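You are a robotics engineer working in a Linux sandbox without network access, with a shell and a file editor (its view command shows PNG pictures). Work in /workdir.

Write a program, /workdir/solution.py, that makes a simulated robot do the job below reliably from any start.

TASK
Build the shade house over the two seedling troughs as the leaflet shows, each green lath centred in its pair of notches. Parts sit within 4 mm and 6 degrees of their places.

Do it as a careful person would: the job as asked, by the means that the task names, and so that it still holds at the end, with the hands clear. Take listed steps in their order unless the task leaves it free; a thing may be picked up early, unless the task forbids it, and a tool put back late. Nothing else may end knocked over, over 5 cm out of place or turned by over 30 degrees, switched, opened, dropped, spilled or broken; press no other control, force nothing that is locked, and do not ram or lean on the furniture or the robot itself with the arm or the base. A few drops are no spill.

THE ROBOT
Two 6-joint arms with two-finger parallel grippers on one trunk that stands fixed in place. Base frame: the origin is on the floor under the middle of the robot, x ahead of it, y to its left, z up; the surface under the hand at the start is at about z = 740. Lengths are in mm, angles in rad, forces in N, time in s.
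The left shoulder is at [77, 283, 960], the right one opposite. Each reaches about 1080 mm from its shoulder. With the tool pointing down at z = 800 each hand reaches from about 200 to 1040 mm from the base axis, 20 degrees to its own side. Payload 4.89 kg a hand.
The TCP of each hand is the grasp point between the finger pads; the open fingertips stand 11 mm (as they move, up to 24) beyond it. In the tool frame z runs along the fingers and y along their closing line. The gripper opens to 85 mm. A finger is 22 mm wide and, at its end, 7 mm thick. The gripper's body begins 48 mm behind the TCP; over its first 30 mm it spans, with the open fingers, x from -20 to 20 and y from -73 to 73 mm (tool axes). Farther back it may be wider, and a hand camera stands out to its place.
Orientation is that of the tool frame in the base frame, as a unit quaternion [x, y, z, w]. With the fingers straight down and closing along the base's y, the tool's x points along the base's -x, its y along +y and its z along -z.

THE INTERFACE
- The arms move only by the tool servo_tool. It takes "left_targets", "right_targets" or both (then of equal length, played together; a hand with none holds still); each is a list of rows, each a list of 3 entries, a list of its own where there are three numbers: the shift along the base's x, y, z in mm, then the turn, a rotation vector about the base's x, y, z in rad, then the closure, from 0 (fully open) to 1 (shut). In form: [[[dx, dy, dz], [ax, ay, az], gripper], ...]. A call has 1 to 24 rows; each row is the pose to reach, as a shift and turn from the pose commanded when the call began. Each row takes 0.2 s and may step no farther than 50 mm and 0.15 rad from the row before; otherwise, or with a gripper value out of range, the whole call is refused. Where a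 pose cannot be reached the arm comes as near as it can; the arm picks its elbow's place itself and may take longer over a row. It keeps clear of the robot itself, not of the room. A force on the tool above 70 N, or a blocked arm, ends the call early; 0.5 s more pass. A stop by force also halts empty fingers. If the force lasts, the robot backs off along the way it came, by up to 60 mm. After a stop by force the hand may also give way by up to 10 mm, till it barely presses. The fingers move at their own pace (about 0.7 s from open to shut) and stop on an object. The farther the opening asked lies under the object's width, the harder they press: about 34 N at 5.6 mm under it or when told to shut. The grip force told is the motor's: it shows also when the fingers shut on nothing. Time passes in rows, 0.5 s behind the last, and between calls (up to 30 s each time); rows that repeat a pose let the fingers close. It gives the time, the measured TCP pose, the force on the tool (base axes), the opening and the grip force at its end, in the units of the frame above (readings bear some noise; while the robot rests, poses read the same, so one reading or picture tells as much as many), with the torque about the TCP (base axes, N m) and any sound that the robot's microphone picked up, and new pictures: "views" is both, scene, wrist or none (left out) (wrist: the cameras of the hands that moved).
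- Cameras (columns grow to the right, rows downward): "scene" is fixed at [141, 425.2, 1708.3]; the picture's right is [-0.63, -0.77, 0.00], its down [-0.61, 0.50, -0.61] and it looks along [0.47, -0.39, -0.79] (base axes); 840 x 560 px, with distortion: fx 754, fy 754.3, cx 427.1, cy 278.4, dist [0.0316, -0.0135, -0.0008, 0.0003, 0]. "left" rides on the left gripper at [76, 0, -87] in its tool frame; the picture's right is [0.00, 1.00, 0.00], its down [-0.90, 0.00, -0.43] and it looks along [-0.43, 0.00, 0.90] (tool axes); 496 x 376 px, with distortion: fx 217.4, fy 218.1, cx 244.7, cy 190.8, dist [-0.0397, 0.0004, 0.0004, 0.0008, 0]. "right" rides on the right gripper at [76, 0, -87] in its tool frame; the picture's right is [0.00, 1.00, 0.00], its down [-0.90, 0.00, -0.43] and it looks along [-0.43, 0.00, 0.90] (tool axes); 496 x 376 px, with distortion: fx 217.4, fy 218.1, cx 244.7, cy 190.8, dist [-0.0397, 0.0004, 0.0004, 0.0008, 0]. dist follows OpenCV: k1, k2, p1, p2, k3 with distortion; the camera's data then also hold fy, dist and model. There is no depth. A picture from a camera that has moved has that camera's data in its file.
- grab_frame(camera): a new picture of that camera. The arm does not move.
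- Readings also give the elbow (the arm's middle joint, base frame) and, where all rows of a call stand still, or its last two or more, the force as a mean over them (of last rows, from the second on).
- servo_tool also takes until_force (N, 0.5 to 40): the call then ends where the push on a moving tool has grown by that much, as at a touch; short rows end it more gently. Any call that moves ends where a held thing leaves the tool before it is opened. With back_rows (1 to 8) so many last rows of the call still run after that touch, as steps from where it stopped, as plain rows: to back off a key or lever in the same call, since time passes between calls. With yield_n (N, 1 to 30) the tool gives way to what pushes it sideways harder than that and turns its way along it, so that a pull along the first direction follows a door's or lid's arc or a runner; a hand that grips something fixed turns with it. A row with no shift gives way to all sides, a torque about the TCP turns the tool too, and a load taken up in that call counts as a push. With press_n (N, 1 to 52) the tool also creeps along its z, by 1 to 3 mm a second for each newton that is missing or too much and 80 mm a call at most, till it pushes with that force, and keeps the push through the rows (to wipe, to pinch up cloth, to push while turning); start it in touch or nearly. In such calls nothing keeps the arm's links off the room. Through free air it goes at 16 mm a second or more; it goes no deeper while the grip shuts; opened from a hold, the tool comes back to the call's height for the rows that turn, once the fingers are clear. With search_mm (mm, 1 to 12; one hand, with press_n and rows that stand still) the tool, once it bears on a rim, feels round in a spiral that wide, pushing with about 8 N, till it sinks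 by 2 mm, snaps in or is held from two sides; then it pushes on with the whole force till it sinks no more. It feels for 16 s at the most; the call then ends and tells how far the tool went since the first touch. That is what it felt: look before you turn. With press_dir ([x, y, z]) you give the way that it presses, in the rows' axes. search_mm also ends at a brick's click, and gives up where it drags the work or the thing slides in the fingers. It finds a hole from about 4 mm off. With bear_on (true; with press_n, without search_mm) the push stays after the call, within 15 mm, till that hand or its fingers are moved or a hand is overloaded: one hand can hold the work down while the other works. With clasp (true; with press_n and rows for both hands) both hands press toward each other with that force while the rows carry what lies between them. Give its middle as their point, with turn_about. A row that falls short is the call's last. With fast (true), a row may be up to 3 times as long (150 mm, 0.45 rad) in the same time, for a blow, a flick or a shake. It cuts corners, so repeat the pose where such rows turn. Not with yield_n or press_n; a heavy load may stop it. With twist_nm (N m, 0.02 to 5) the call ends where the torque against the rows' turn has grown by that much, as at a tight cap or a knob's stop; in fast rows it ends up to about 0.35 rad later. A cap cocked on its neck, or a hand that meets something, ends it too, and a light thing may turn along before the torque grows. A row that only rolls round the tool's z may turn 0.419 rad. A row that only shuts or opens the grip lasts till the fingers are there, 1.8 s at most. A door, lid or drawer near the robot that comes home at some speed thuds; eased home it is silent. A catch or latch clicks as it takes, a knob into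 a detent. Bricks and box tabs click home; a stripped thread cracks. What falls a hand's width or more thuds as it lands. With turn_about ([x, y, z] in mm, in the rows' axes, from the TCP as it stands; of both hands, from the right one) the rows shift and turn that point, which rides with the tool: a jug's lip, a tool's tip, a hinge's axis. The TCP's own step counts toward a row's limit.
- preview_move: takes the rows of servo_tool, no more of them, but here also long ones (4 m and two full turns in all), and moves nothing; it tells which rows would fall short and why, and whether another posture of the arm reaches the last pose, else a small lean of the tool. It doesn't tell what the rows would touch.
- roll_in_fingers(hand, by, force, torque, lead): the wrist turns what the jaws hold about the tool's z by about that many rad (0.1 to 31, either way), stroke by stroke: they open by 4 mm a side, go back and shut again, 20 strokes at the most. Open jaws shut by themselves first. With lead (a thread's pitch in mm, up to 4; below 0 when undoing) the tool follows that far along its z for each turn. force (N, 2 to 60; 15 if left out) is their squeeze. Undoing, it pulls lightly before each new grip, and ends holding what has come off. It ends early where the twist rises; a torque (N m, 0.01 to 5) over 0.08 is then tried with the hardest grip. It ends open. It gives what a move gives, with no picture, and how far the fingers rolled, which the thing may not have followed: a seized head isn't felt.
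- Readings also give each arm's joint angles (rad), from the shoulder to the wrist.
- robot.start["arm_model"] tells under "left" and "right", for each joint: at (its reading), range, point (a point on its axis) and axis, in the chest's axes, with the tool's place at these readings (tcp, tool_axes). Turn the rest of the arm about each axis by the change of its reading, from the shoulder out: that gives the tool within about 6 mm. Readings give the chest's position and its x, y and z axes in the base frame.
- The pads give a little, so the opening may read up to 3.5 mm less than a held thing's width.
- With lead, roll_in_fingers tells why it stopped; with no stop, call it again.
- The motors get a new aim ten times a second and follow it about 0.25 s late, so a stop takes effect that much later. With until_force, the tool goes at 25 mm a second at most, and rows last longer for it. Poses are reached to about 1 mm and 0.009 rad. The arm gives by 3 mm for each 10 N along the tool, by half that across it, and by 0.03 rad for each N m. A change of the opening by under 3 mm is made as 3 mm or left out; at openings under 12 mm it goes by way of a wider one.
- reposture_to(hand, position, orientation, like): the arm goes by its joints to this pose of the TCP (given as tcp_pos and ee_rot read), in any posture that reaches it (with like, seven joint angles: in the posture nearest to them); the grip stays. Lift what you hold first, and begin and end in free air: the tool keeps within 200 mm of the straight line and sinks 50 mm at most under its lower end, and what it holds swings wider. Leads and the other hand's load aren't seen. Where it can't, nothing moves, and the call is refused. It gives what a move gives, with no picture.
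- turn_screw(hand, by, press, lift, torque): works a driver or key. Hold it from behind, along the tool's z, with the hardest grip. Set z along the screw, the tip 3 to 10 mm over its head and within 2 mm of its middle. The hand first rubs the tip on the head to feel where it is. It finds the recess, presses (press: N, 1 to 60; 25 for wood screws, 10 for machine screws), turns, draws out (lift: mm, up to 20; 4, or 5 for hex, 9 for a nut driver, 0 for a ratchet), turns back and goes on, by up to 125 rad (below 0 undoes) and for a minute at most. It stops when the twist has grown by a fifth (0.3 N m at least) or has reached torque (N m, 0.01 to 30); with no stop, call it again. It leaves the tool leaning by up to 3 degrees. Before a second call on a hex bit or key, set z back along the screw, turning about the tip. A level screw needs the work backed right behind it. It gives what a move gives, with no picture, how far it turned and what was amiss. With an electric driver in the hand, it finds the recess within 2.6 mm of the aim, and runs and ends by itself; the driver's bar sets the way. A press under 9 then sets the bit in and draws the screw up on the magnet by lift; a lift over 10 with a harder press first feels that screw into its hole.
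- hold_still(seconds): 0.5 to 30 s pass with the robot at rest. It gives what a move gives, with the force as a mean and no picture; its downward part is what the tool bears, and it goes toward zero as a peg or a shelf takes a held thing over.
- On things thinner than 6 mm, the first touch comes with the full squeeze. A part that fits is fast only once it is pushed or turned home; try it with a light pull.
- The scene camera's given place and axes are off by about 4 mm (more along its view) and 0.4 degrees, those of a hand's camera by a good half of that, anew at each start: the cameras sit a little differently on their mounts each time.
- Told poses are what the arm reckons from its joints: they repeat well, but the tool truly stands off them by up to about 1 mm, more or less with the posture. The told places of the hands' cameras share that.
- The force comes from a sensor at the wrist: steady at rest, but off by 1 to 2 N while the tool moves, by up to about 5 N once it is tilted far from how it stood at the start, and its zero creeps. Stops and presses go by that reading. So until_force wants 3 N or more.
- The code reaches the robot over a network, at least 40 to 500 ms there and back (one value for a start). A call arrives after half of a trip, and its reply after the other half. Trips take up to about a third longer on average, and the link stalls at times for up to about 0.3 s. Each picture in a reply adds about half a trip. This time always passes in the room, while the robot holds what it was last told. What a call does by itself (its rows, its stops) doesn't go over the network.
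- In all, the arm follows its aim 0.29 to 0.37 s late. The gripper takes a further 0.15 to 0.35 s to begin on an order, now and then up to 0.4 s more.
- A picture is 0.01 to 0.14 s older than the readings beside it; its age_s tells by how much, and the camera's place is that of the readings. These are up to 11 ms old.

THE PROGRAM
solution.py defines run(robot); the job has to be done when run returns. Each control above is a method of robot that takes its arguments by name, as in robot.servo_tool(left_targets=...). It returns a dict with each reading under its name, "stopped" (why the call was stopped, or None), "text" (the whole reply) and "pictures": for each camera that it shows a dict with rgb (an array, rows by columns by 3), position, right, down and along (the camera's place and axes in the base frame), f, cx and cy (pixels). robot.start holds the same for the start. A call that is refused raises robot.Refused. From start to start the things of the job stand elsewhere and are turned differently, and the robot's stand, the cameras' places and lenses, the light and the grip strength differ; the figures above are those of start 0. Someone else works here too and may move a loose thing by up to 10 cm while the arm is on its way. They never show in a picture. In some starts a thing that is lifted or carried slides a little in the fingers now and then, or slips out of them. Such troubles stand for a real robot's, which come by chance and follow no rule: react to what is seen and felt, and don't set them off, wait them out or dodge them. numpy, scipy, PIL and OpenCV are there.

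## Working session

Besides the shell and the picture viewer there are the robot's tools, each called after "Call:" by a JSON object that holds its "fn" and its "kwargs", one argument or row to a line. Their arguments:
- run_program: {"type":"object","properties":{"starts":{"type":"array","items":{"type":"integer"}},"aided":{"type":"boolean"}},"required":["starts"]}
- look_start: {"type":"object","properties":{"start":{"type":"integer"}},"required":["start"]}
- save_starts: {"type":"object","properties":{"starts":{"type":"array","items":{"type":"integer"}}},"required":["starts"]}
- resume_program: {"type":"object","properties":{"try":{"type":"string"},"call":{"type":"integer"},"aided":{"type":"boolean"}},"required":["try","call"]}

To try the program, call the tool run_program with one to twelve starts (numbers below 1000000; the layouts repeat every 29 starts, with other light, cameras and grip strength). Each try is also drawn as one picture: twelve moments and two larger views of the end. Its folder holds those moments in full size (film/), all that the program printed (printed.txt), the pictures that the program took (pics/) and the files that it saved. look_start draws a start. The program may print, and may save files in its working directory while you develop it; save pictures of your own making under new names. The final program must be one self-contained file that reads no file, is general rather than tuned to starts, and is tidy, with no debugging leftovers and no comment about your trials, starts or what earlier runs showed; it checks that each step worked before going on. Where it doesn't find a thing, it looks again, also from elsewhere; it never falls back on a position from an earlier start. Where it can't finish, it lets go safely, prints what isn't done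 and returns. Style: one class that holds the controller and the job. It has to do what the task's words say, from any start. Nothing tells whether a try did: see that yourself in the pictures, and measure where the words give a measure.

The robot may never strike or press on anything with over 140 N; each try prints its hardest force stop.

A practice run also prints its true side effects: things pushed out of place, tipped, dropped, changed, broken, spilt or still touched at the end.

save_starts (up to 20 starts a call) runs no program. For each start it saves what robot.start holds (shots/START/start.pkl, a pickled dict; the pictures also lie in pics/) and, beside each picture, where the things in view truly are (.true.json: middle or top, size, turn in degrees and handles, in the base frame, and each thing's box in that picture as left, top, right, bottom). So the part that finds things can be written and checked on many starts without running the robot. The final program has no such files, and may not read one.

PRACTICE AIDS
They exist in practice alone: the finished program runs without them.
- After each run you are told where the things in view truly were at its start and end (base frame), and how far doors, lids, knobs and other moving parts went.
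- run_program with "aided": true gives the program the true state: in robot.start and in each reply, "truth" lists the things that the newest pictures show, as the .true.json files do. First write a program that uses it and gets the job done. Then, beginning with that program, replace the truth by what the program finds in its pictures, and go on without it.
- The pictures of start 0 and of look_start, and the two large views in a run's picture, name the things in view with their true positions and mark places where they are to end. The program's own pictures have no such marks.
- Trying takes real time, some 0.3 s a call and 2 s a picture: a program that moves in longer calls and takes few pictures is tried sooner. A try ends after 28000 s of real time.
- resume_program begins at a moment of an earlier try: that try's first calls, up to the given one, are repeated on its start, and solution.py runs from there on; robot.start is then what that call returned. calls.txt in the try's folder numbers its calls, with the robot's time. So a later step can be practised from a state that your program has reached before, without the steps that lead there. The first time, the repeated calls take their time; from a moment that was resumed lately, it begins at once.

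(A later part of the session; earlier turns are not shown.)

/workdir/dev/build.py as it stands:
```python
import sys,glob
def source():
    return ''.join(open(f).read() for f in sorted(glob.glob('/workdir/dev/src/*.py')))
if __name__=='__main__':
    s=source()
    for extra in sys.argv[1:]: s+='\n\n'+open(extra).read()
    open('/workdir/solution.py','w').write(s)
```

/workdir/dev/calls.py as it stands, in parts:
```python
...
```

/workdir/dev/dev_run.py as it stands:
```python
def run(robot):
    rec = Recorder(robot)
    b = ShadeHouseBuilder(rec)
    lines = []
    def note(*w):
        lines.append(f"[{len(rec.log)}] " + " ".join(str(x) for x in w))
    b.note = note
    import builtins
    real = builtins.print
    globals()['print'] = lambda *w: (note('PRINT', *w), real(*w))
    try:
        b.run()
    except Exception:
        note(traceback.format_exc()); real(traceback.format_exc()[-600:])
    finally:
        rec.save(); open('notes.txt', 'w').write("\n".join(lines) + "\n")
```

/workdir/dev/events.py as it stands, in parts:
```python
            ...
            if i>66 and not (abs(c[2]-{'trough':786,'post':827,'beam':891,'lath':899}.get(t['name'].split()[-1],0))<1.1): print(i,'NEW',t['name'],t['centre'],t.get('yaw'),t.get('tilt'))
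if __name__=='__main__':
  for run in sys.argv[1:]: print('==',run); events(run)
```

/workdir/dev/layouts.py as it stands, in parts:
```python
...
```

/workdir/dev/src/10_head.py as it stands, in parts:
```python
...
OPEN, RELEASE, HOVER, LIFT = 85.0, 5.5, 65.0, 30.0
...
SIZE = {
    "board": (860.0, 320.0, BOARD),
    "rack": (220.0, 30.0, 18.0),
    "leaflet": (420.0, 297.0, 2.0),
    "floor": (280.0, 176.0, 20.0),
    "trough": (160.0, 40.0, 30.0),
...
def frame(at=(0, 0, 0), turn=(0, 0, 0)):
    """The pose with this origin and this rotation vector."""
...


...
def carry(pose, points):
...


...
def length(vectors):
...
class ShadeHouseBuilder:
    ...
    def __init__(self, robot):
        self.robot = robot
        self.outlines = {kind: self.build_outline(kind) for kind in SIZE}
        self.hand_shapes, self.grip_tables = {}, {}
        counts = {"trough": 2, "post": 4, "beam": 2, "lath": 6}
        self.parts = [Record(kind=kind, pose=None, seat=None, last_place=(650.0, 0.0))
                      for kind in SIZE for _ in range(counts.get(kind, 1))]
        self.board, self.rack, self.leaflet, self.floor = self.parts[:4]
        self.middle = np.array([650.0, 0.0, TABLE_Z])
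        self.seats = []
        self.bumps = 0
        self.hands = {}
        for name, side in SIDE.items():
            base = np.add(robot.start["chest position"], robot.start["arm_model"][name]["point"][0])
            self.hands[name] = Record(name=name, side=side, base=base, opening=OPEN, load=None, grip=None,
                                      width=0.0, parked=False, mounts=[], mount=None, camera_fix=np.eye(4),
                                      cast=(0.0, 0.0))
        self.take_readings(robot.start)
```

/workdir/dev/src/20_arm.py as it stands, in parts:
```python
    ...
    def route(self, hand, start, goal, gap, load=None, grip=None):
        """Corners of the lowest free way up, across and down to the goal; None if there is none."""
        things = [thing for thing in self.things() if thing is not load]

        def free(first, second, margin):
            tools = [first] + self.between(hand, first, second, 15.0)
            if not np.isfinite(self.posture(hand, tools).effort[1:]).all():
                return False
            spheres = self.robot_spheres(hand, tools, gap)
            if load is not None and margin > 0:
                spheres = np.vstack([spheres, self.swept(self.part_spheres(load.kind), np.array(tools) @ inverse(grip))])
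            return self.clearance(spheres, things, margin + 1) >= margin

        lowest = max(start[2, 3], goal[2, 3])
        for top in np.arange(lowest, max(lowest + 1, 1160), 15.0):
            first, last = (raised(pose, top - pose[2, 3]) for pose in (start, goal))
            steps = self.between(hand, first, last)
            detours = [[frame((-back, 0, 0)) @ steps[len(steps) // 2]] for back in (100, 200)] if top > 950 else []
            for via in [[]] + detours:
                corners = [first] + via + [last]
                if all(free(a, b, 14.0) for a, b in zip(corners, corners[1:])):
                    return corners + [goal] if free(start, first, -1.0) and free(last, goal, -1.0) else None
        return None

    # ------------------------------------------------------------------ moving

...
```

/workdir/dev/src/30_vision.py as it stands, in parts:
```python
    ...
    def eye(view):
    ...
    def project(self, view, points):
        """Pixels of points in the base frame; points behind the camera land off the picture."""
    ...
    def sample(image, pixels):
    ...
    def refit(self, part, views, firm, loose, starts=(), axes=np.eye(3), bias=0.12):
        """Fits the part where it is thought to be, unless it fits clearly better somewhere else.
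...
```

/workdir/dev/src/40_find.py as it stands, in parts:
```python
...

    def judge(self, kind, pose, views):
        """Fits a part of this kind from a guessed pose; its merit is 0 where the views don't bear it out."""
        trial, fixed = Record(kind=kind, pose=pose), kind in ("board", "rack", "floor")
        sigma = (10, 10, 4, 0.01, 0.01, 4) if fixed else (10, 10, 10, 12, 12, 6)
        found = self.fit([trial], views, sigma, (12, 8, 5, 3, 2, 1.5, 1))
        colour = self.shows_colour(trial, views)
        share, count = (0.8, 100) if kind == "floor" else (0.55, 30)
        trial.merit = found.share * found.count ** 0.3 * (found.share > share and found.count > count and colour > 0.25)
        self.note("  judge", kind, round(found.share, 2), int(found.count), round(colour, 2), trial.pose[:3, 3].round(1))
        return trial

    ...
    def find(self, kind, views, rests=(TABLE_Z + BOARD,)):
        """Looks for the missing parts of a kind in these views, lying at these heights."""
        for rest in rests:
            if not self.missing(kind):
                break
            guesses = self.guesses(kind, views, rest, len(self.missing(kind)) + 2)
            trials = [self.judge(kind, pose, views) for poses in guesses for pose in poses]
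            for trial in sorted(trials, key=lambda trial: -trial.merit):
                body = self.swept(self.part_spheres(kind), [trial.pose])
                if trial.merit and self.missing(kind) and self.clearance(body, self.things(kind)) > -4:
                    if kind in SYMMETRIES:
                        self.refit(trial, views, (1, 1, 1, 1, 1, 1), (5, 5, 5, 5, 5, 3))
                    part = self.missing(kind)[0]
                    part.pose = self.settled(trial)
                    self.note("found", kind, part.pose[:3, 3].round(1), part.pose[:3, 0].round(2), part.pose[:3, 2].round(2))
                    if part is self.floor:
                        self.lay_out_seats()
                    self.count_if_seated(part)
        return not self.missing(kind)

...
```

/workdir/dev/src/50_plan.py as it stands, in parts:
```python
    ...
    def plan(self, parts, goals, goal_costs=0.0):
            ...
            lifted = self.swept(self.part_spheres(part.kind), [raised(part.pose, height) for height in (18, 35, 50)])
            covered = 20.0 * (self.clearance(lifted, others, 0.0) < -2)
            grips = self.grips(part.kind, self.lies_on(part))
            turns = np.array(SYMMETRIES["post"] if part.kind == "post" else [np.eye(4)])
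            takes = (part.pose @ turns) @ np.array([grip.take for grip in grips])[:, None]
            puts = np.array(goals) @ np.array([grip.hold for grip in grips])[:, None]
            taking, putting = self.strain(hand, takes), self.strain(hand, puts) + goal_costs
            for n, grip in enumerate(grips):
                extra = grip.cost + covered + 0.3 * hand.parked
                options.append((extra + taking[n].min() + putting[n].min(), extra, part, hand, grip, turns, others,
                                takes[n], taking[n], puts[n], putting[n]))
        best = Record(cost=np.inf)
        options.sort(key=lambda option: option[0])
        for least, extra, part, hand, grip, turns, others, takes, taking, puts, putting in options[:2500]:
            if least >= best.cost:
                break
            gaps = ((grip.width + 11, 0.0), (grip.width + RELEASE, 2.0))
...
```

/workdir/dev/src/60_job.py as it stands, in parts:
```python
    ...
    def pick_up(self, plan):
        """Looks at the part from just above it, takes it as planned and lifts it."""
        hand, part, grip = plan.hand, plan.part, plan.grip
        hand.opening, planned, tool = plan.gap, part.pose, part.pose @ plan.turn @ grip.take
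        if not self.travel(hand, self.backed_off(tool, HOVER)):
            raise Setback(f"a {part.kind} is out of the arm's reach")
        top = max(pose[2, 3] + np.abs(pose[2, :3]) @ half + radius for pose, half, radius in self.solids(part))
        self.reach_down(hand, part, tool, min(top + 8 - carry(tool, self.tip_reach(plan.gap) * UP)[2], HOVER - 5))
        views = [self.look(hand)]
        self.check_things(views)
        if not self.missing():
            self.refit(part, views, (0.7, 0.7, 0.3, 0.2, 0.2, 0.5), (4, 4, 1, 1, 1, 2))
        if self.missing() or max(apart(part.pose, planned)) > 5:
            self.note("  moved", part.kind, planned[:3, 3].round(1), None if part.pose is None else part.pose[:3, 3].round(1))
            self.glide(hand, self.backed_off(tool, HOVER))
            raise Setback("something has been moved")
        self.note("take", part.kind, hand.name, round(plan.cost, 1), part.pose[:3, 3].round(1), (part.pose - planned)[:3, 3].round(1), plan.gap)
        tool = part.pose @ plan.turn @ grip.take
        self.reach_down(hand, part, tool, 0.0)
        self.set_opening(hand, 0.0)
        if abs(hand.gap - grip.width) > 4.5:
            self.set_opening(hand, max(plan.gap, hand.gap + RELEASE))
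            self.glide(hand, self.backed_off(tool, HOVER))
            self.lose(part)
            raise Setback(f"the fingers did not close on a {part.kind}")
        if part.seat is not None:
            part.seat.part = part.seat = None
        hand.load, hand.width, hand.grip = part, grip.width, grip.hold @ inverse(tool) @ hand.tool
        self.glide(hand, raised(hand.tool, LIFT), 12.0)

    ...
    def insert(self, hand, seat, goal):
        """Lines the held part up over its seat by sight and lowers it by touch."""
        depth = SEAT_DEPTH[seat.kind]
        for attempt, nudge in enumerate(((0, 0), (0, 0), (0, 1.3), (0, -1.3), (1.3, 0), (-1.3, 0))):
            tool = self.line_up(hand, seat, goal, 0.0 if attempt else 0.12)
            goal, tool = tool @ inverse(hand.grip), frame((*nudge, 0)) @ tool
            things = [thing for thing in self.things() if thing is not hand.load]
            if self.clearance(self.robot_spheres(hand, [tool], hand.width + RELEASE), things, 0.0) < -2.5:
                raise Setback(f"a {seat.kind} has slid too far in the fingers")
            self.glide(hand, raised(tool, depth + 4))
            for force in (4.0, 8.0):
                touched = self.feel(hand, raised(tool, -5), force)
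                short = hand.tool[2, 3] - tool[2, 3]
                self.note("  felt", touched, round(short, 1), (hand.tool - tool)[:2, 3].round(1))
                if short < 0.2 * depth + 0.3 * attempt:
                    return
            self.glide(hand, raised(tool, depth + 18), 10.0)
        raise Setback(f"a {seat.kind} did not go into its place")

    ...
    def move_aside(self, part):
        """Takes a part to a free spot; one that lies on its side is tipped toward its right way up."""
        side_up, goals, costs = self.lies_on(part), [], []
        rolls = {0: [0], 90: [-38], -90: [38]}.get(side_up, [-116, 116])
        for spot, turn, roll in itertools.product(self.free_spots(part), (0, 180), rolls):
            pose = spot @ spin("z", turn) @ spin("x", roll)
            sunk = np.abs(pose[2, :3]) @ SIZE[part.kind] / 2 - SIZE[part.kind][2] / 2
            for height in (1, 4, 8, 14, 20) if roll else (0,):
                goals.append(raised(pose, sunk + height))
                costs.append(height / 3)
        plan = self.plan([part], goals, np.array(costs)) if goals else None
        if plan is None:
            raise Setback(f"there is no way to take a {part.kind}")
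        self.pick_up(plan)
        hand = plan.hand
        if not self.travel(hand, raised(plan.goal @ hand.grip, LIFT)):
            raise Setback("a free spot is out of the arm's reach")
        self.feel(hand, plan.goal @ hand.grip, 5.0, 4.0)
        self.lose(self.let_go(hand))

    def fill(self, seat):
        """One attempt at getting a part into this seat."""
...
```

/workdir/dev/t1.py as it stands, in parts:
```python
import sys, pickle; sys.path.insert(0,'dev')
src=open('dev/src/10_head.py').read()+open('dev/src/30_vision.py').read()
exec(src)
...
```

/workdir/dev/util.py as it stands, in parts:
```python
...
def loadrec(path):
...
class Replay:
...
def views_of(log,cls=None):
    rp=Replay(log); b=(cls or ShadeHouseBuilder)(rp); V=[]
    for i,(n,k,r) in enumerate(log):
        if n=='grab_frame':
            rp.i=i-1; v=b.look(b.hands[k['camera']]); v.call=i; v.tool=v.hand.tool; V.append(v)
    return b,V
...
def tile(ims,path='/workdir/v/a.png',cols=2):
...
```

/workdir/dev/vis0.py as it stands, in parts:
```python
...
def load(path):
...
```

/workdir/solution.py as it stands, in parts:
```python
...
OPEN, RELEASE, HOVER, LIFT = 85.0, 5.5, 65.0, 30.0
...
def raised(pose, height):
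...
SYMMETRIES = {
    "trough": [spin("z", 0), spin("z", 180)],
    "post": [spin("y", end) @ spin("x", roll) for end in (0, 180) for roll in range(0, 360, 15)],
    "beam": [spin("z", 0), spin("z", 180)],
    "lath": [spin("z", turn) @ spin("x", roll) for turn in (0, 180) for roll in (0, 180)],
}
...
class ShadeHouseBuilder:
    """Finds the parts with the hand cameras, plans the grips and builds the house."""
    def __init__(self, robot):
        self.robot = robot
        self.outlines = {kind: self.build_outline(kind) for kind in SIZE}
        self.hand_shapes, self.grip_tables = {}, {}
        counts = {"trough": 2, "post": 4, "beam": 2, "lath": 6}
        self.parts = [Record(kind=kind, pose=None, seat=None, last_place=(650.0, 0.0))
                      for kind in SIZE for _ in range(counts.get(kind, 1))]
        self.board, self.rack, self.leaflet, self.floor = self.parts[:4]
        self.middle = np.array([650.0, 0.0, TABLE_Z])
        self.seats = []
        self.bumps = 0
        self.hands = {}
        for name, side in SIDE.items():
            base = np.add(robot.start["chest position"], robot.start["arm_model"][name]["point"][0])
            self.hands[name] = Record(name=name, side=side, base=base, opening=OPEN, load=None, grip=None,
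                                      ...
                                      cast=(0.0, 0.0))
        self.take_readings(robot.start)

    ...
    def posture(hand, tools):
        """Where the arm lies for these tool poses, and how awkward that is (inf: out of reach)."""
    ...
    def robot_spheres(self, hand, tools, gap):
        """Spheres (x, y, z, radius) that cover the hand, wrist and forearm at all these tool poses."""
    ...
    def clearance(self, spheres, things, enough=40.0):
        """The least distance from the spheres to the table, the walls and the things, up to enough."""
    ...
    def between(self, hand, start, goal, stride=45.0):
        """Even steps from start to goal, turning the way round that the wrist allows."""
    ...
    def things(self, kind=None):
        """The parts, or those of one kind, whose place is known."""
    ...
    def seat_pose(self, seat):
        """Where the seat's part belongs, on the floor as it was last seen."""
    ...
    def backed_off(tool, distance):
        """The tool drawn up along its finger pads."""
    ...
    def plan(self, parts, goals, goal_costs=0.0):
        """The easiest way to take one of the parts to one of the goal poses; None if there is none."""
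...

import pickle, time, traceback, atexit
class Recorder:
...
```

```bash
cd /workdir && python dev/events.py runs/010_*; python dev/stats.py runs/010_* | cut -c1-1100; for r in 106 107 109 110; do echo == $r; grep -A8 DROP runs/010_start$r/notes.txt | grep -v judge | cut -c1-150 | head -12; done; grep -v judge runs/010_start110/notes.txt | tail -22 | head -8
```

```text
== runs/010_start106
77 INHAND seedling trough None [ 0.4 -0.3 10.6  4. ]
167 NEW round post [520.0, 257.0, 761.0] -35.0 90
== runs/010_start107
93 ['heard: thud']
99 NEW seedling trough [855.0, 48.0, 759.0] 66.0 86
== runs/010_start109
162 NEW round post [639.0, 9.0, 781.0] 179.0 90
== runs/010_start110
77 INHAND seedling trough None [-20.    0.   14.4   7. ]
129 NEW seedling trough [698.0, 138.0, 772.0] 180.0 0
runs/010_start106 [69]trL0.6 g0.96 f3.8 f0.1 p0.99 m0.3/0.2 | [91]trL0.4 g0.96 f2.9 f-0.2 p1.0 m0.2/0.1 <doubt post [775. 488. 825.] 0.45 45 1.0> | [112]poL0.7 g0.83 g0.79 f0.5 p0.9 m0.4/0.1 | [135]poL0.0 g0.91 g0.80 f0.6 p0.74 m0.4/0.1 | [157]poL0.1 <STOP the held thing left the tool> <PRINT Trying again: a post slipped out of the fingers> m5.4/1.5 <doubt post [660. -23. 832.] 0.17 40 1.0> <moved post [659.7 -23.2 832.4] None> <PRINT Trying again: something has been moved> <doubt post [772. 427. 827.] 0.14 40 1.0> <moved post [774.7 368.2 825.5] [774.5 368.2 825.4]> <PRINT Trying again: something has been moved> <PRINT Stopping: a post is not to be found> <PRINT Not done: 2 x post, 2 x beam, 6 x lath>
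runs/010_start107 [69]trL0.6 g0.91 f0.3 p0.93 m0.6/0.2 | [89]trL0.8 <STOP the held thing left the tool> <PRINT Trying again: a trough slipped out of the fingers> <doubt post [725. 158. 825.] 0.38 80 1.0> <doubt post [725. 158. 825.] 0.31 180 1.0> <doubt post [725. 158. 825.] 0.34 358 1.0> <PRINT Stopping: a trough is not to be found> <PRINT Not done: 1 x trough, 4 x post, 2 x beam, 6 x lath>
runs/010_start109 [69]trL0.8 g0.96 f-0.0 p1.0 m0.4/0.1 | [89]trL0.5 g0.96 f0.4 p0.99 m0.2/0.1 | [107]poL1.2 g0.88 g0.87 f1.2 p0.89 m0.3/0.1 | [130]poL0.0 g0.81 g0.82 f1.1 p0.59 m0.1/0.1 | [152]poL0.6 <STOP the held thing left the tool> <PRINT Trying again: a post slipped out of the fingers> <PRINT Stopping: a post is not to be found> <PRINT Not done: 2 x post, 2 x beam, 6 x lath>
runs/010_start110 [69]trL1.9 g0.86(0,-3,7d) g0.84 f2.9 f2.8 g0.87 f3.2 f3.2 g0.85 f2.9 f2.9 g0.83 f3.4 f3.3 g0.84 f5.7 f2.9 g0.89 f3.1 f2.9 <PRINT Trying again: a trough did not go into its place> <PRINT Trying again: a trough is out of the arm's reach> <PRINT Trying again: a trough is out of the arm's reach> <PRINT Trying again: a trough is out of the arm's reach> <PRINT Trying again: a trough is out of the arm's reach> <PRINT Trying again: a trough is out of the arm's reach> <PRINT Trying again: a trough is out of the arm's reach> <PRINT Trying again: a trough is out of the arm's reach> <PRINT Trying again: a trough is out of the arm's reach> <PRINT Trying again: a trough is out of the arm's reach> <PRINT Trying again: a trough is out of the arm's reach> <PRINT Trying again: a trough is out of the arm's reach> <PRINT Trying again: a trough is out of the arm's reach> <PRINT Trying again: a trough is out of the arm's reach> <PRINT Trying again: a trough is out of the arm's reach> <PRINT Trying again: a trough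 is out of the arm's reach> <PRINT Trying again: a trough is out of the arm'
== 106
[163] DROP post
[163] STOP the held thing left the tool
[163] PRINT Trying again: a post slipped out of the fingers
== 107
[95] DROP trough
[95] STOP the held thing left the tool
[95] PRINT Trying again: a trough slipped out of the fingers
[103]   doubt post [725. 158. 825.] 0.38 80 1.0
== 109
[158] DROP post
[158] STOP the held thing left the tool
[158] PRINT Trying again: a post slipped out of the fingers
== 110
[135] PRINT Trying again: a trough is out of the arm's reach
[135] PRINT Trying again: a trough is out of the arm's reach
[135] PRINT Trying again: a trough is out of the arm's reach
[135] PRINT Trying again: a trough is out of the arm's reach
[135] PRINT Trying again: a trough is out of the arm's reach
[135] PRINT Trying again: a trough is out of the arm's reach
[135] PRINT Trying again: a trough is out of the arm's reach
[135] PRINT Trying again: a trough is out of the arm's reach
```

```bash
cd /workdir && cat > dev/t17.py <<'E'
from util import *
ims=[]
for run in sys.argv[1:]:
    log=loadrec(run)
    L=[l for l in open(run+'/notes.txt') if 'DROP' in l or 'left the tool' in l]; a=int(L[-1][1:].split(']')[0])
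    ii=[i for i,(n,k,r) in enumerate(log) if n=='grab_frame' and i>=a][:3]
    while len(ii)<3: ii.append(ii[-1])
    for i in ii:
        n,k,r=log[i]; ims.append(r['pictures'][k['camera']]['rgb'][:300])
tile(ims,cols=3)
E
python dev/t17.py runs/010_*
```

```text
Traceback (most recent call last):
  File "/workdir/dev/t17.py", line 5, in <module>
    L=[l for l in open(run+'/notes.txt') if 'DROP' in l or 'left the tool' in l]; a=int(L[-1][1:].split(']')[0])
                                                                                        ~^^^^
IndexError: list index out of range
```

View /workdir/v/a.png

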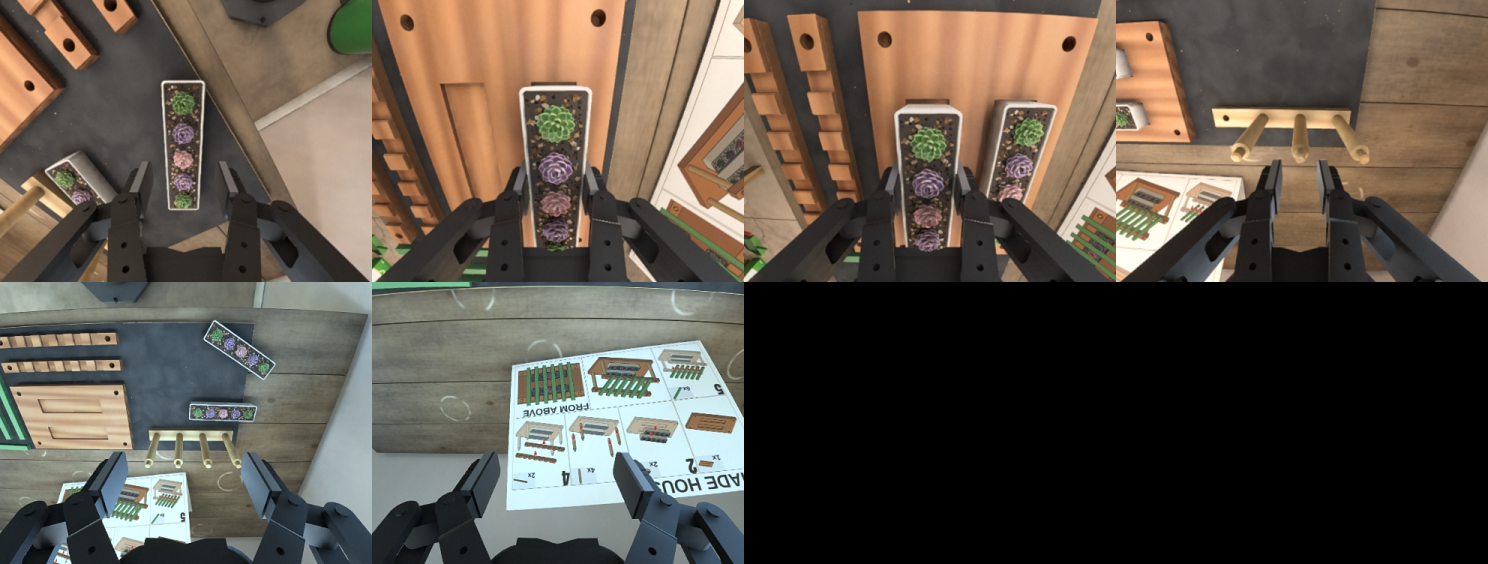

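```bash
cd /workdir && python dev/t17.py runs/010_start106 runs/010_start107 runs/010_start109; grep -v judge runs/010_start110/notes.txt | sed -n '21,48p' | cut -c1-150; python dev/calls.py runs/010_start110 66 82 30| cut -c1-200; grep "found\|judge" runs/010_start106/notes.txt | awk -F'[][]' '$2>163 && $2<185' | cut -c1-100 | awk '$4>0.45 || $2=="found"'
```

```text
[61] found lath [ 745.2 -408.2  757.8] [ 1. -0.  0.] [-0.  0.  1.]
[61] found lath [ 695.3 -478.8  757.9] [ 0.93  0.36 -0.  ] [-0.  0.  1.]
[69] take trough left 1.9 [607.5 332.1 766.1] [ 1.  -0.3  0.6] 51.0
[78]   grip 0.86 49 [ 0.4 -0.7 -3.2] [ 0.6  6.6 -0.2]
[78]   off [  0.3   0.6 -29.3] 6.8
[83]   grip 0.84 47 [-0.   0.  -0.1] [-0.  0. -0.]
[83]   off [ -0.3  -0.3 -23.9] 0.1
[85]   felt True 2.9 [0.3 0.1]
[86]   felt True 2.8 [0.4 0.2]
[89]   grip 0.87 49 [-0.  -0.1 -0. ] [ 0.4 -0.1 -0.1]
[89]   off [  0.2   0.3 -23.5] 0.5
[91]   felt True 3.2 [-0.2 -0.2]
[92]   felt True 3.2 [-0.2 -0.2]
[95]   grip 0.85 48 [ 0.1 -0.  -0. ] [-0.   0.1  0. ]
[95]   off [ -0.3  -0.7 -23.6] 0.2
[97]   felt True 2.9 [-0.1 -0.5]
[98]   felt True 2.9 [-0.1 -0.5]
[102]   grip 0.83 47 [-0.1  0.   0.1] [-0.1  0.1  0. ]
[102]   off [  0.1   0.6 -24.4] 0.3
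[104]   felt True 3.4 [-0.1  1. ]
[105]   felt True 3.3 [-0.   0.9]
[109]   grip 0.84 48 [-0.1  0.1 -0. ] [-0.3  0.   0.1]
[109]   off [  0.5   0.6 -24. ] 0.8
[111]   felt True 5.7 [0.7 0.4]
[112]   felt True 2.9 [-0.7 -0. ]
[116]   grip 0.89 51 [ 0.2 -0.  -0.1] [ 0.  0. -0.]
[116]   off [  0.2   0.5 -24.7] 0.4
[118]   felt True 3.1 [0.5 0.1]
66 143.6 l 6 [  1.1   0.1 -29.4] -> [597.0, 311.6, 819.2] z [ 0.07  0.16 -0.98] x [-0.4 -0.9] gap 51.2 F [-0.3, -0.2, 0.5] 6.0 
67 144.6 l 1 [0. 0. 0.] -> [597.1, 311.7, 819.4] z [ 0.07  0.16 -0.98] x [-0.4 -0.9] gap 51.2 F [-0.1, -0.2, 0.8]  
68 PIC left
69 147.5 l 7 [  0.5  -0.3 -34.9] -> [598.0, 311.2, 784.8] z [ 0.07  0.16 -0.98] x [-0.4 -0.9] gap 51.2 F [-0.3, 0.0, 0.6] 6.0 
70 149.3 l 3 [0. 0. 0.] -> [598.0, 311.1, 784.9] z [ 0.08  0.17 -0.98] x [-0.4 -0.9] gap 39.7 F [-1.1, -0.5, 2.3]  
71 150.7 l 3 [ 0.  0. 30.] -> [598.0, 310.6, 814.4] z [ 0.08  0.16 -0.98] x [-0.4 -0.9] gap 39.7 F [-0.5, 0.1, -1.3]  
72 151.7 l 1 [ 0.  0. 39.] -> [597.9, 311.1, 852.7] z [ 0.07  0.16 -0.98] x [-0.4 -0.9] gap 39.7 F [0.2, -0.1, -1.3]  
73 157.4 l 24 [ 188.5 -291.6    0.6] -> [786.8, 19.0, 854.1] z [ 0.01 -0.13 -0.99] x [-0.4  0.9] gap 39.7 F [0.6, 0.0, -1.4]  
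74 159.0 l 4 [ 31.  -48.1  -0.7] -> [817.1, -28.8, 853.1] z [ 0.   -0.18 -0.98] x [0. 1.] gap 39.7 F [0.7, -0.2, -1.9]  
75 160.2 l 1 [  0.7  -0.3 -29.7] -> [817.8, -28.7, 823.4] z [ 0.   -0.18 -0.98] x [-0.  1.] gap 39.7 F [0.9, -0.2, -1.7]  
76 161.2 l 1 [0. 0. 0.] -> [817.9, -28.8, 823.6] z [ 0.   -0.18 -0.98] x [-0.  1.] gap 39.7 F [1.2, -0.1, -1.7]  
77 PIC left
78 163.2 l 1 [ 0.  0. 15.] -> [818.1, -29.0, 838.7] z [ 0.   -0.18 -0.98] x [-0.  1.] gap 39.7 F [0.7, -0.7, -2.2]  
79 164.4 l 2 [ 0.1  0.8 -0.1] -> [817.9, -28.5, 838.7] z [ 0.01 -0.29 -0.96] x [0. 1.] gap 39.7 F [1.1, -0.7, -2.0]  
80 165.5 l 1 [  0.3   0.3 -20.4] -> [818.3, -27.8, 818.1] z [ 0.02 -0.29 -0.96] x [0. 1.] gap 39.7 F [0.6, -0.5, -1.4]  
81 166.5 l 1 [0. 0. 0.] -> [818.2, -27.8, 818.0] z [ 0.01 -0.29 -0.96] x [0. 1.] gap 39.7 F [1.0, -0.8, -1.8]  
82 PIC left
[171]   judge post 0.56 53 1.0 [659.8 -23.2 832.4]
[171]   judge post 0.51 22 0.09 [655.  223.9 827.4]
[171]   judge post 0.61 28 1.0 [777.9 489.2 827. ]
[171]   judge post 0.55 23 1.0 [776.3 426.5 827.4]
[171]   judge post 1.0 6 1.0 [774.8 367.6 825.6]
[171]   judge post 0.63 25 1.0 [775.7 309.2 821.3]
[171]   judge post 0.51 60 0.2 [512.6 245.9 758.2]
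[171]   judge post 0.55 11 0.42 [901.8 507.1 758.9]
[171]   judge post 0.47 12 0.47 [885.3 527.8 761.6]
[171] found post [659.7 -23.2 832.4] [-0.    0.03  1.  ] [-0.   -1.    0.03]
```

View /workdir/v/a.png

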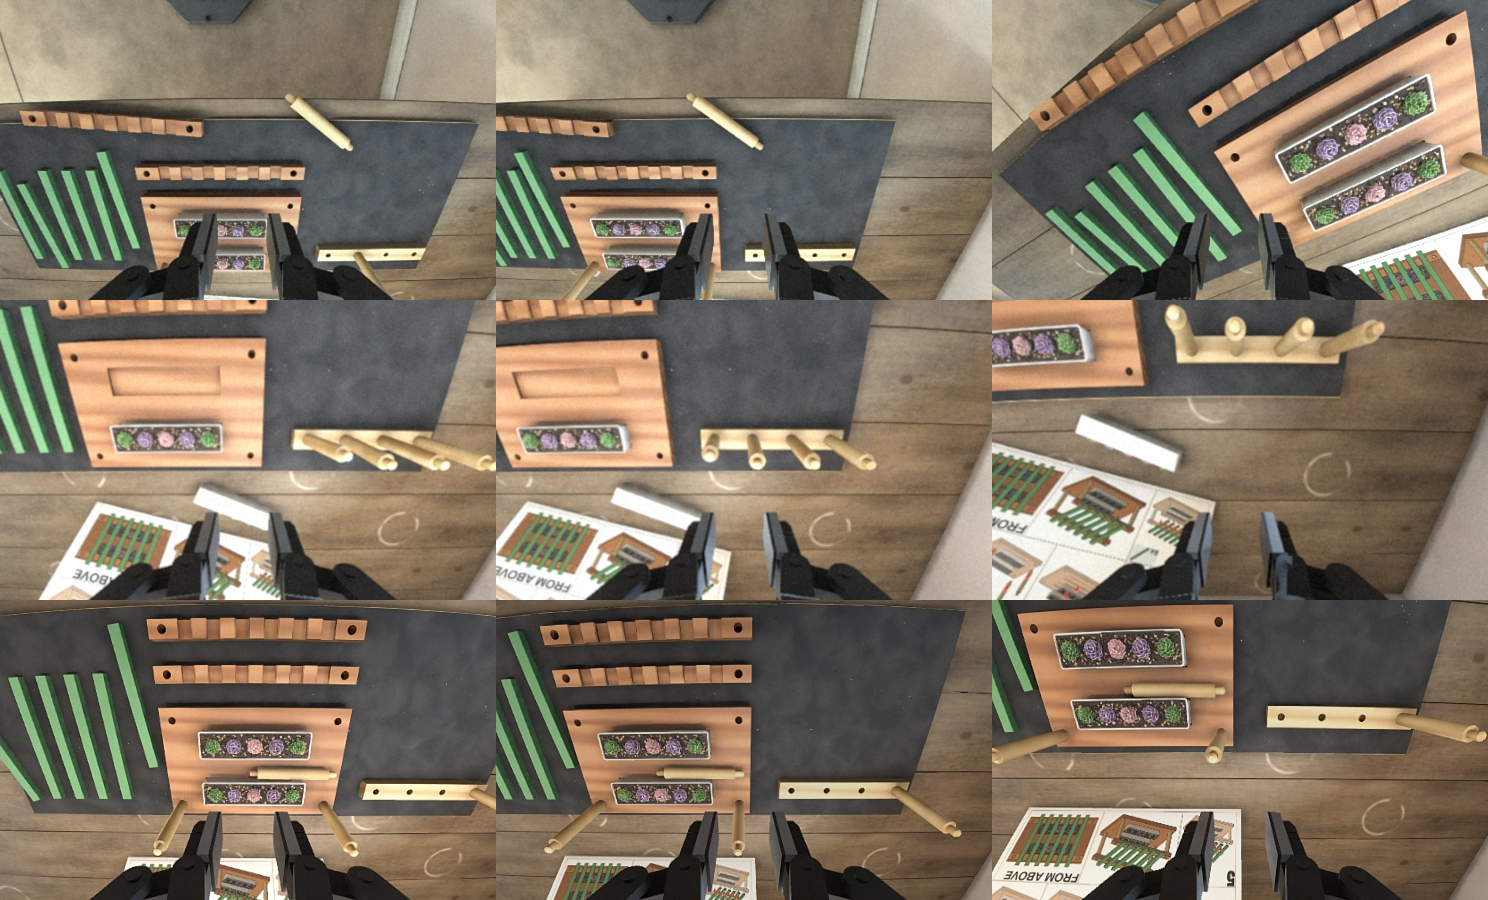

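```bash
cd /workdir && cat > dev/replay.py <<'E'
"""Replays a recorded run with the source of that run; returns the builder at the first departure or at call `upto`."""
from util import *
class Halt(BaseException): pass
def replay(run,upto=10**9,current=False,show=False):
    log=loadrec(run); ns={}
    src=source() if current else open(run+'/solution.py').read().split('import pickle, time, traceback')[0]
    exec(src,ns); ns['print']=lambda *a:None
    class R(Replay):
        def __getattr__(s,name):
            def call(**kw):
                if s.i>=min(upto,len(s.log)): raise Halt()
                n,k,r=s.log[s.i]
                if n!=name: print('departs at',s.i); raise Halt()
                s.i+=1; return r
            return call
    rp=R(log); b=ns['ShadeHouseBuilder'](rp); b.note=(lambda *a:print(rp.i,*a)) if show else lambda *a:None
    try: b.run()
    except Halt: pass
    return b,log
def dump(b,path):
    d={k:v for k,v in vars(b).items() if k not in('robot','note','outlines','grip_tables','hand_shapes')}; pickle.dump(d,open(path,'wb'))
def restore(path,log):
    rp=Replay(log); b=ShadeHouseBuilder(rp); vars(b).update(pickle.load(open(path,'rb'))); b.note=lambda *a:None; return b
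if __name__=='__main__':
    b,log=replay(sys.argv[1],int(sys.argv[2])); dump(b,sys.argv[3])
E
time python dev/replay.py runs/010_start110 9999 /tmp/s110.pkl; python dev/calls.py runs/010_start110 120 140 30| cut -c1-170; cat > dev/t18.py <<'E'
from replay import *
log=loadrec('runs/010_start110'); b=restore('/tmp/s110.pkl',log)
for p in b.things():
    if p.kind in('trough','leaflet'): print(p.kind,p.pose[:3,3],p.pose[:3,0])
h=b.hands['left']; print(h.tool, h.gap,h.opening,h.parked)
print(b.clearance(b.robot_spheres(h,[h.tool],h.gap),b.things()), b.posture(h,h.tool).effort)
seat=b.seats[0]; pl=b.plan(b.things('trough'),[b.seat_pose(seat)@t for t in SYMMETRIES['trough']])
T=b.backed_off(pl.part.pose@pl.turn@pl.grip.take,HOVER); print(pl.hand.name,pl.cost,T, b.posture(h,T).effort,b.posture(h,[h.tool,T]).yaw)
for top in (h.tool[2,3],1050,1100):
    f,l=(raised(p,top-p[2,3]) for p in (h.tool,T))
    for a,c in ((h.tool,f),(f,l),(l,T)):
        tools=[a]+b.between(h,a,c,15); print(top,b.posture(h,tools).effort.max(),b.clearance(b.robot_spheres(h,tools,51),b.things()))
E
python dev/t18.py
```

```text
120 216.4 l 1 [ 0.  0. 15.] -> [815.9, -28.3, 832.8] z [ 0.01 -0.29 -0.96] x [0. 1.] gap 39.7 F [1.0, -0.7, -2.9]  
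121 221.0 l 19 [-141.6  165.9    0.1] -> [674.8, 137.5, 832.7] z [ 0.3   0.02 -0.95] x [-1.  0.] gap 39.7 F [0.4, -0.2, -1.6]  
122 222.0 l 1 [ -0.5   0.1 -24.4] -> [673.6, 138.0, 808.8] z [ 0.29  0.01 -0.96] x [-1.  0.] gap 39.7 F [0.3, -0.5, -0.9]  
123 224.7 l 18 [  0.    0.  -68.8] -> [674.3, 138.1, 779.5] z [ 0.29  0.01 -0.96] x [-1.  0.] gap 39.7 F [-0.1, -0.3, 0.0] 4.0 stopped in row 10 (left hand):
124 226.5 l 3 [0. 0. 0.] -> [674.3, 138.1, 779.5] z [ 0.29  0.01 -0.96] x [-1.  0.] gap 45.1 F [0.3, -0.5, -0.1]  
125 228.4 l 5 [-0.  -0.7 65. ] -> [674.3, 137.4, 844.5] z [ 0.29  0.01 -0.96] x [-1.  0.] gap 45.1 F [0.1, -0.6, -0.7]  
126 230.0 l 4 [  0.    0.  175.5] -> [673.6, 137.4, 1020.6] z [ 0.29  0.01 -0.96] x [-1.  0.] gap 45.1 F [0.5, -0.4, -0.9]  
127 231.4 l 3 [  4.3 -69.6  -0.6] -> [677.9, 67.2, 1019.6] z [ 0.  0. -1.] x [-1. -0.] gap 45.1 F [0.4, 0.1, -0.6]  
128 232.4 l 1 [0. 0. 0.] -> [678.3, 67.4, 1019.1] z [ 0.  0. -1.] x [-1. -0.] gap 45.1 F [0.3, 0.0, -0.2]  
129 PIC left
130 234.4 l 4 [ -0.5 140.5   0.9] -> [678.1, 207.9, 1020.3] z [-0. -0. -1.] x [-1.  0.] gap 45.1 F [0.5, -0.6, -1.0]  
131 235.4 l 1 [0. 0. 0.] -> [678.1, 207.8, 1020.2] z [-0.  0. -1.] x [-1.  0.] gap 45.1 F [0.5, -0.3, -0.3]  
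132 PIC left
133 238.1 l 1 [ 0.   0.  39.9] -> [677.4, 207.9, 1060.6] z [-0.  0. -1.] x [-1.  0.] gap 45.1 F [0.2, -0.2, -0.4]  
134 240.6 l 8 [-277.4  192.1   -0.6] -> [400.0, 399.5, 1059.3] z [ 0. -0. -1.] x [-1. -0.] gap 45.1 F [0.8, -0.1, -0.6]  
leaflet [1088.31  -72.16  873.53] [-0.08 -1.   -0.  ]
trough [735.37 247.49 766.04] [-0.  1.  0.]
trough [697.92 137.15 766.37] [ 1. -0. -0.]
[[  -1.    -0.     0.   400. ]
 [  -0.     1.    -0.   399.5]
 [  -0.    -0.    -1.  1059.3]
 [   0.     0.     0.     1. ]] 45.1 45.5 True
40.0 [0.01]
right 0.9862078455968916 [[ -1.     0.    -0.   691.52]
 [  0.     1.     0.   137.17]
 [  0.     0.    -1.   847.95]
 [  0.     0.     0.     1.  ]] [0.] [ 0. -0.]
1059.3 0.011811494729685115 40.0
1059.3 0.011811494729685115 40.0
1059.3 0.0049998768086834235 40.0
1050 0.011811494729685115 40.0
1050 0.011811494729685115 40.0
1050 0.0049998768086834235 40.0
1100 0.011811494729685115 40.0
1100 0.011811494729685115 40.0
1100 0.0049998768086834235 40.0
real	1m10.963s
user	1m12.734s
sys	0m0.320s
```

```bash
cd /workdir && sed -i "s/h=b.hands\['left'\]/h=b.hands['right']/; s/for top in (h.tool\[2,3\],1050,1100)/for top in (h.tool[2,3],1150)/" dev/t18.py && cat >> dev/t18.py <<'E'
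print(b.route(h,h.tool,T,51))
print([(p.kind,round(b.clearance(b.robot_spheres(h,[T],51),[p]),1)) for p in b.things() if b.clearance(b.robot_spheres(h,[T],51),[p])<30])
print(pl.gap, pl.part.pose[:3,3])
E
python dev/t18.py; python dev/calls.py runs/010_start110 56 66 30| cut -c1-170
```

```text
leaflet [1088.31  -72.16  873.53] [-0.08 -1.   -0.  ]
trough [735.37 247.49 766.04] [-0.  1.  0.]
trough [697.92 137.15 766.37] [ 1. -0. -0.]
[[  -1.     0.     0.   399.9]
 [   0.     1.    -0.  -399.7]
 [  -0.    -0.    -1.  1059.9]
 [   0.     0.     0.     1. ]] 85.3 51.0 True
40.0 [0.01]
right 0.9862078455968916 [[ -1.     0.    -0.   691.52]
 [  0.     1.     0.   137.17]
 [  0.     0.    -1.   847.95]
 [  0.     0.     0.     1.  ]] [0.49] [-0. -0.]
1059.9 0.0116076737830373 40.0
1059.9 inf 40.0
1059.9 inf 40.0
1150 0.0116076737830373 40.0
1150 inf 40.0
1150 inf 40.0
None
[]
51.0 [697.92 137.15 766.37]
56 PIC right
57 92.9 r 1 [ 0.   0.  23.7] -> [781.3, -32.6, 935.4] z [ 0.01  0.   -1.  ] x [-0.1 -1. ] gap 85.3 F [-0.2, 0.3, -0.7]  
58 96.5 r 14 [-49.2  -2.3   0.6] -> [732.2, -34.6, 936.4] z [ 0.16 -0.06 -0.98] x [ 0.9 -0.3] gap 85.3 F [-0.3, -0.5, 0.8]  
59 97.5 r 1 [0. 0. 0.] -> [732.3, -34.7, 936.0] z [ 0.16 -0.06 -0.98] x [ 0.9 -0.3] gap 85.3 F [0.3, -0.4, 0.7]  
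60 PIC right
61 129.4 r 3 [  0.    0.  124.1] -> [731.9, -34.7, 1060.3] z [ 0.16 -0.06 -0.98] x [ 0.9 -0.3] gap 85.3 F [-0.5, -0.5, 0.7]  
62 135.0 r 24 [-295.  -324.7   -0.3] -> [437.5, -359.9, 1060.2] z [ 0.02 -0.01 -1.  ] x [-1.  -0.3] gap 85.3 F [0.0, 0.9, 0.6]  
63 136.5 r 3 [-37.5 -40.1  -0.2] -> [400.0, -400.0, 1059.9] z [ 0.  0. -1.] x [-1. -0.] gap 85.3 F [-0.2, -0.4, 0.7]  
64 139.7 l 12 [196.5 -88.5   0. ] -> [597.1, 312.0, 1060.1] z [ 0.07  0.16 -0.98] x [-0.4 -0.9] gap 51.2 F [-0.7, 0.2, 0.6]  
65 141.6 l 5 [  -0.4   -0.6 -211.5] -> [595.6, 311.3, 848.4] z [ 0.07  0.16 -0.98] x [-0.4 -0.9] gap 51.2 F [-0.4, -0.4, 0.6]  
66 143.6 l 6 [  1.1   0.1 -29.4] -> [597.0, 311.6, 819.2] z [ 0.07  0.16 -0.98] x [-0.4 -0.9] gap 51.2 F [-0.3, -0.2, 0.5] 6.0 
```

```bash
cd /workdir && python - <<'E'
p='dev/src/20_arm.py'; s=open(p).read()
old=s[s.index("        lowest = max(start[2, 3], goal[2, 3])"):s.index("    # ------------------------------------------------------------------ moving")]
new='''        for top in np.arange(min(start[2, 3], goal[2, 3]), 1160, 15.0):
            first, last = (raised(pose, max(top - pose[2, 3], 0)) for pose in (start, goal))
            if not (free(first, first, 14.0) and free(last, last, 14.0)):
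                continue
            steps = self.between(hand, first, last)
            detours = [[frame((-back, 0, 0)) @ steps[len(steps) // 2]] for back in (100, 200)] if top > 950 else []
            for via in [[]] + detours:
                corners = [first] + via + [last]
                if all(free(a, b, 14.0) for a, b in zip(corners, corners[1:])):
                    return corners + [goal] if free(start, first, -1.0) and free(last, goal, -1.0) else None
        return None

'''
s=s.replace(old,new)
s=s.replace('''            if not np.isfinite(self.posture(hand, tools).effort[1:]).all():
                return False
''','''            if first is not second and not np.isfinite(self.posture(hand, tools).effort[1:]).all():
                return False
''')
open(p,'w').write(s)

p='dev/src/40_find.py'; s=open(p).read()
s=s.replace('''    def judge(self, kind, pose, views):
''','''    def best_views(self, part, views, count):
        """The views that show the part best."""
        points = carry(part.pose, np.outer(np.linspace(-0.5, 0.5, 7), (SIZE[part.kind][0], 0, 0)))

        def shown(view):
            clear = self.sample(view.clear, self.project(view, points)[:, None])[:, 0]
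            return np.sum(clear / length(points - self.eye(view)[:3, 3]))

        return sorted(views, key=shown, reverse=True)[:count]

    def judge(self, kind, pose, views):
''')
s=s.replace('''        sigma = (10, 10, 4, 0.01, 0.01, 4) if fixed else (10, 10, 10, 12, 12, 6)
''','''        sigma = (10, 10, 4, 0.01, 0.01, 4) if fixed else (10, 10, 10, 12, 12, 6)
        views = self.best_views(trial, views, 6) if kind in SYMMETRIES else views
''')
s=s.replace("self.refit(trial, views, (1, 1, 1, 1, 1, 1), (5, 5, 5, 5, 5, 3))","self.refit(trial, self.best_views(trial, views, 4), (1, 1, 1, 1, 1, 1), (5, 5, 5, 5, 5, 3))")
open(p,'w').write(s)

p='dev/src/60_job.py'; s=open(p).read()
s=s.replace('''            if self.clearance(self.robot_spheres(hand, [tool], hand.width + RELEASE), things, 0.0) < -2.5:
                raise''','''            room = self.clearance(self.robot_spheres(hand, [tool], hand.width + RELEASE), things, 0.5)
            if room < -2.5:
                raise''')
s=s.replace("if short < 0.2 * depth + 0.3 * attempt:","if short < min(0.2 + 0.15 * attempt, 0.6) * depth + 0.5 - room:")
s=s.replace("(0.7, 0.7, 0.3, 0.2, 0.2, 0.5), (4, 4, 1, 1, 1, 2))","(0.7, 0.7, 0.3, 0.2, 0.2, 0.5), (4, 4, 2, 3, 3, 2))")
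s=s.replace('''        hand = plan.hand
        self.pick_up(plan)
        self.insert(hand, seat, plan.goal)
''','''        hand = plan.hand
        hand.tries += 1
        self.pick_up(plan)
        self.insert(hand, seat, plan.goal)
        for other in self.hands.values():
            other.tries = 0
''')
open(p,'w').write(s)
p='dev/src/50_plan.py'; s=open(p).read()
s=s.replace("extra = grip.cost + covered + 0.3 * hand.parked","extra = grip.cost + covered + 0.3 * hand.parked + 2 * max(hand.tries - 1, 0)")
open(p,'w').write(s)
p='dev/src/10_head.py'; s=open(p).read()
s=s.replace("cast=(0.0, 0.0))","cast=(0.0, 0.0), tries=0)")
open(p,'w').write(s)
E
python dev/sim.py 0 17 2; python dev/build.py dev/rec.py dev/dev_run.py
```

```text
0 3s tL0.3@-0 tL0.3@-0 pL1.1/10,10@44 pL0.0@44 pL0.4@44 pL0.0@44 bL1.8@-56 bL1.8@-56 lR0.8@-16 lR0.4@-16 lR0.3@-16 lR0.2@-16 lR0.2@-16 lR1.7/10,10@-4
17 5s tL0.3@-0 tL3.3@51 pL1.2/10,10 pL0.0 pL0.6 pL0.0 bL1.8 bL1.8 lR0.6 lR0.3 lR0.2 lR0.2 lR1.7/10,10 l:ASIDE(90,[(np.float64(11.5), 'right', array([494.,  47., 765.]))])
2 3s tL0.2@-0 tL0.2@-0 pL0.9/10,10 pL0.0 pL0.2 pL0.0 bL1.9 b:ASIDE(-90,[(np.float64(10.7), 'left', array([546., 164., 767.]))]) lL0.8 lR0.9 lR0.5 lR0.4 lR0.2 lR1.1
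```

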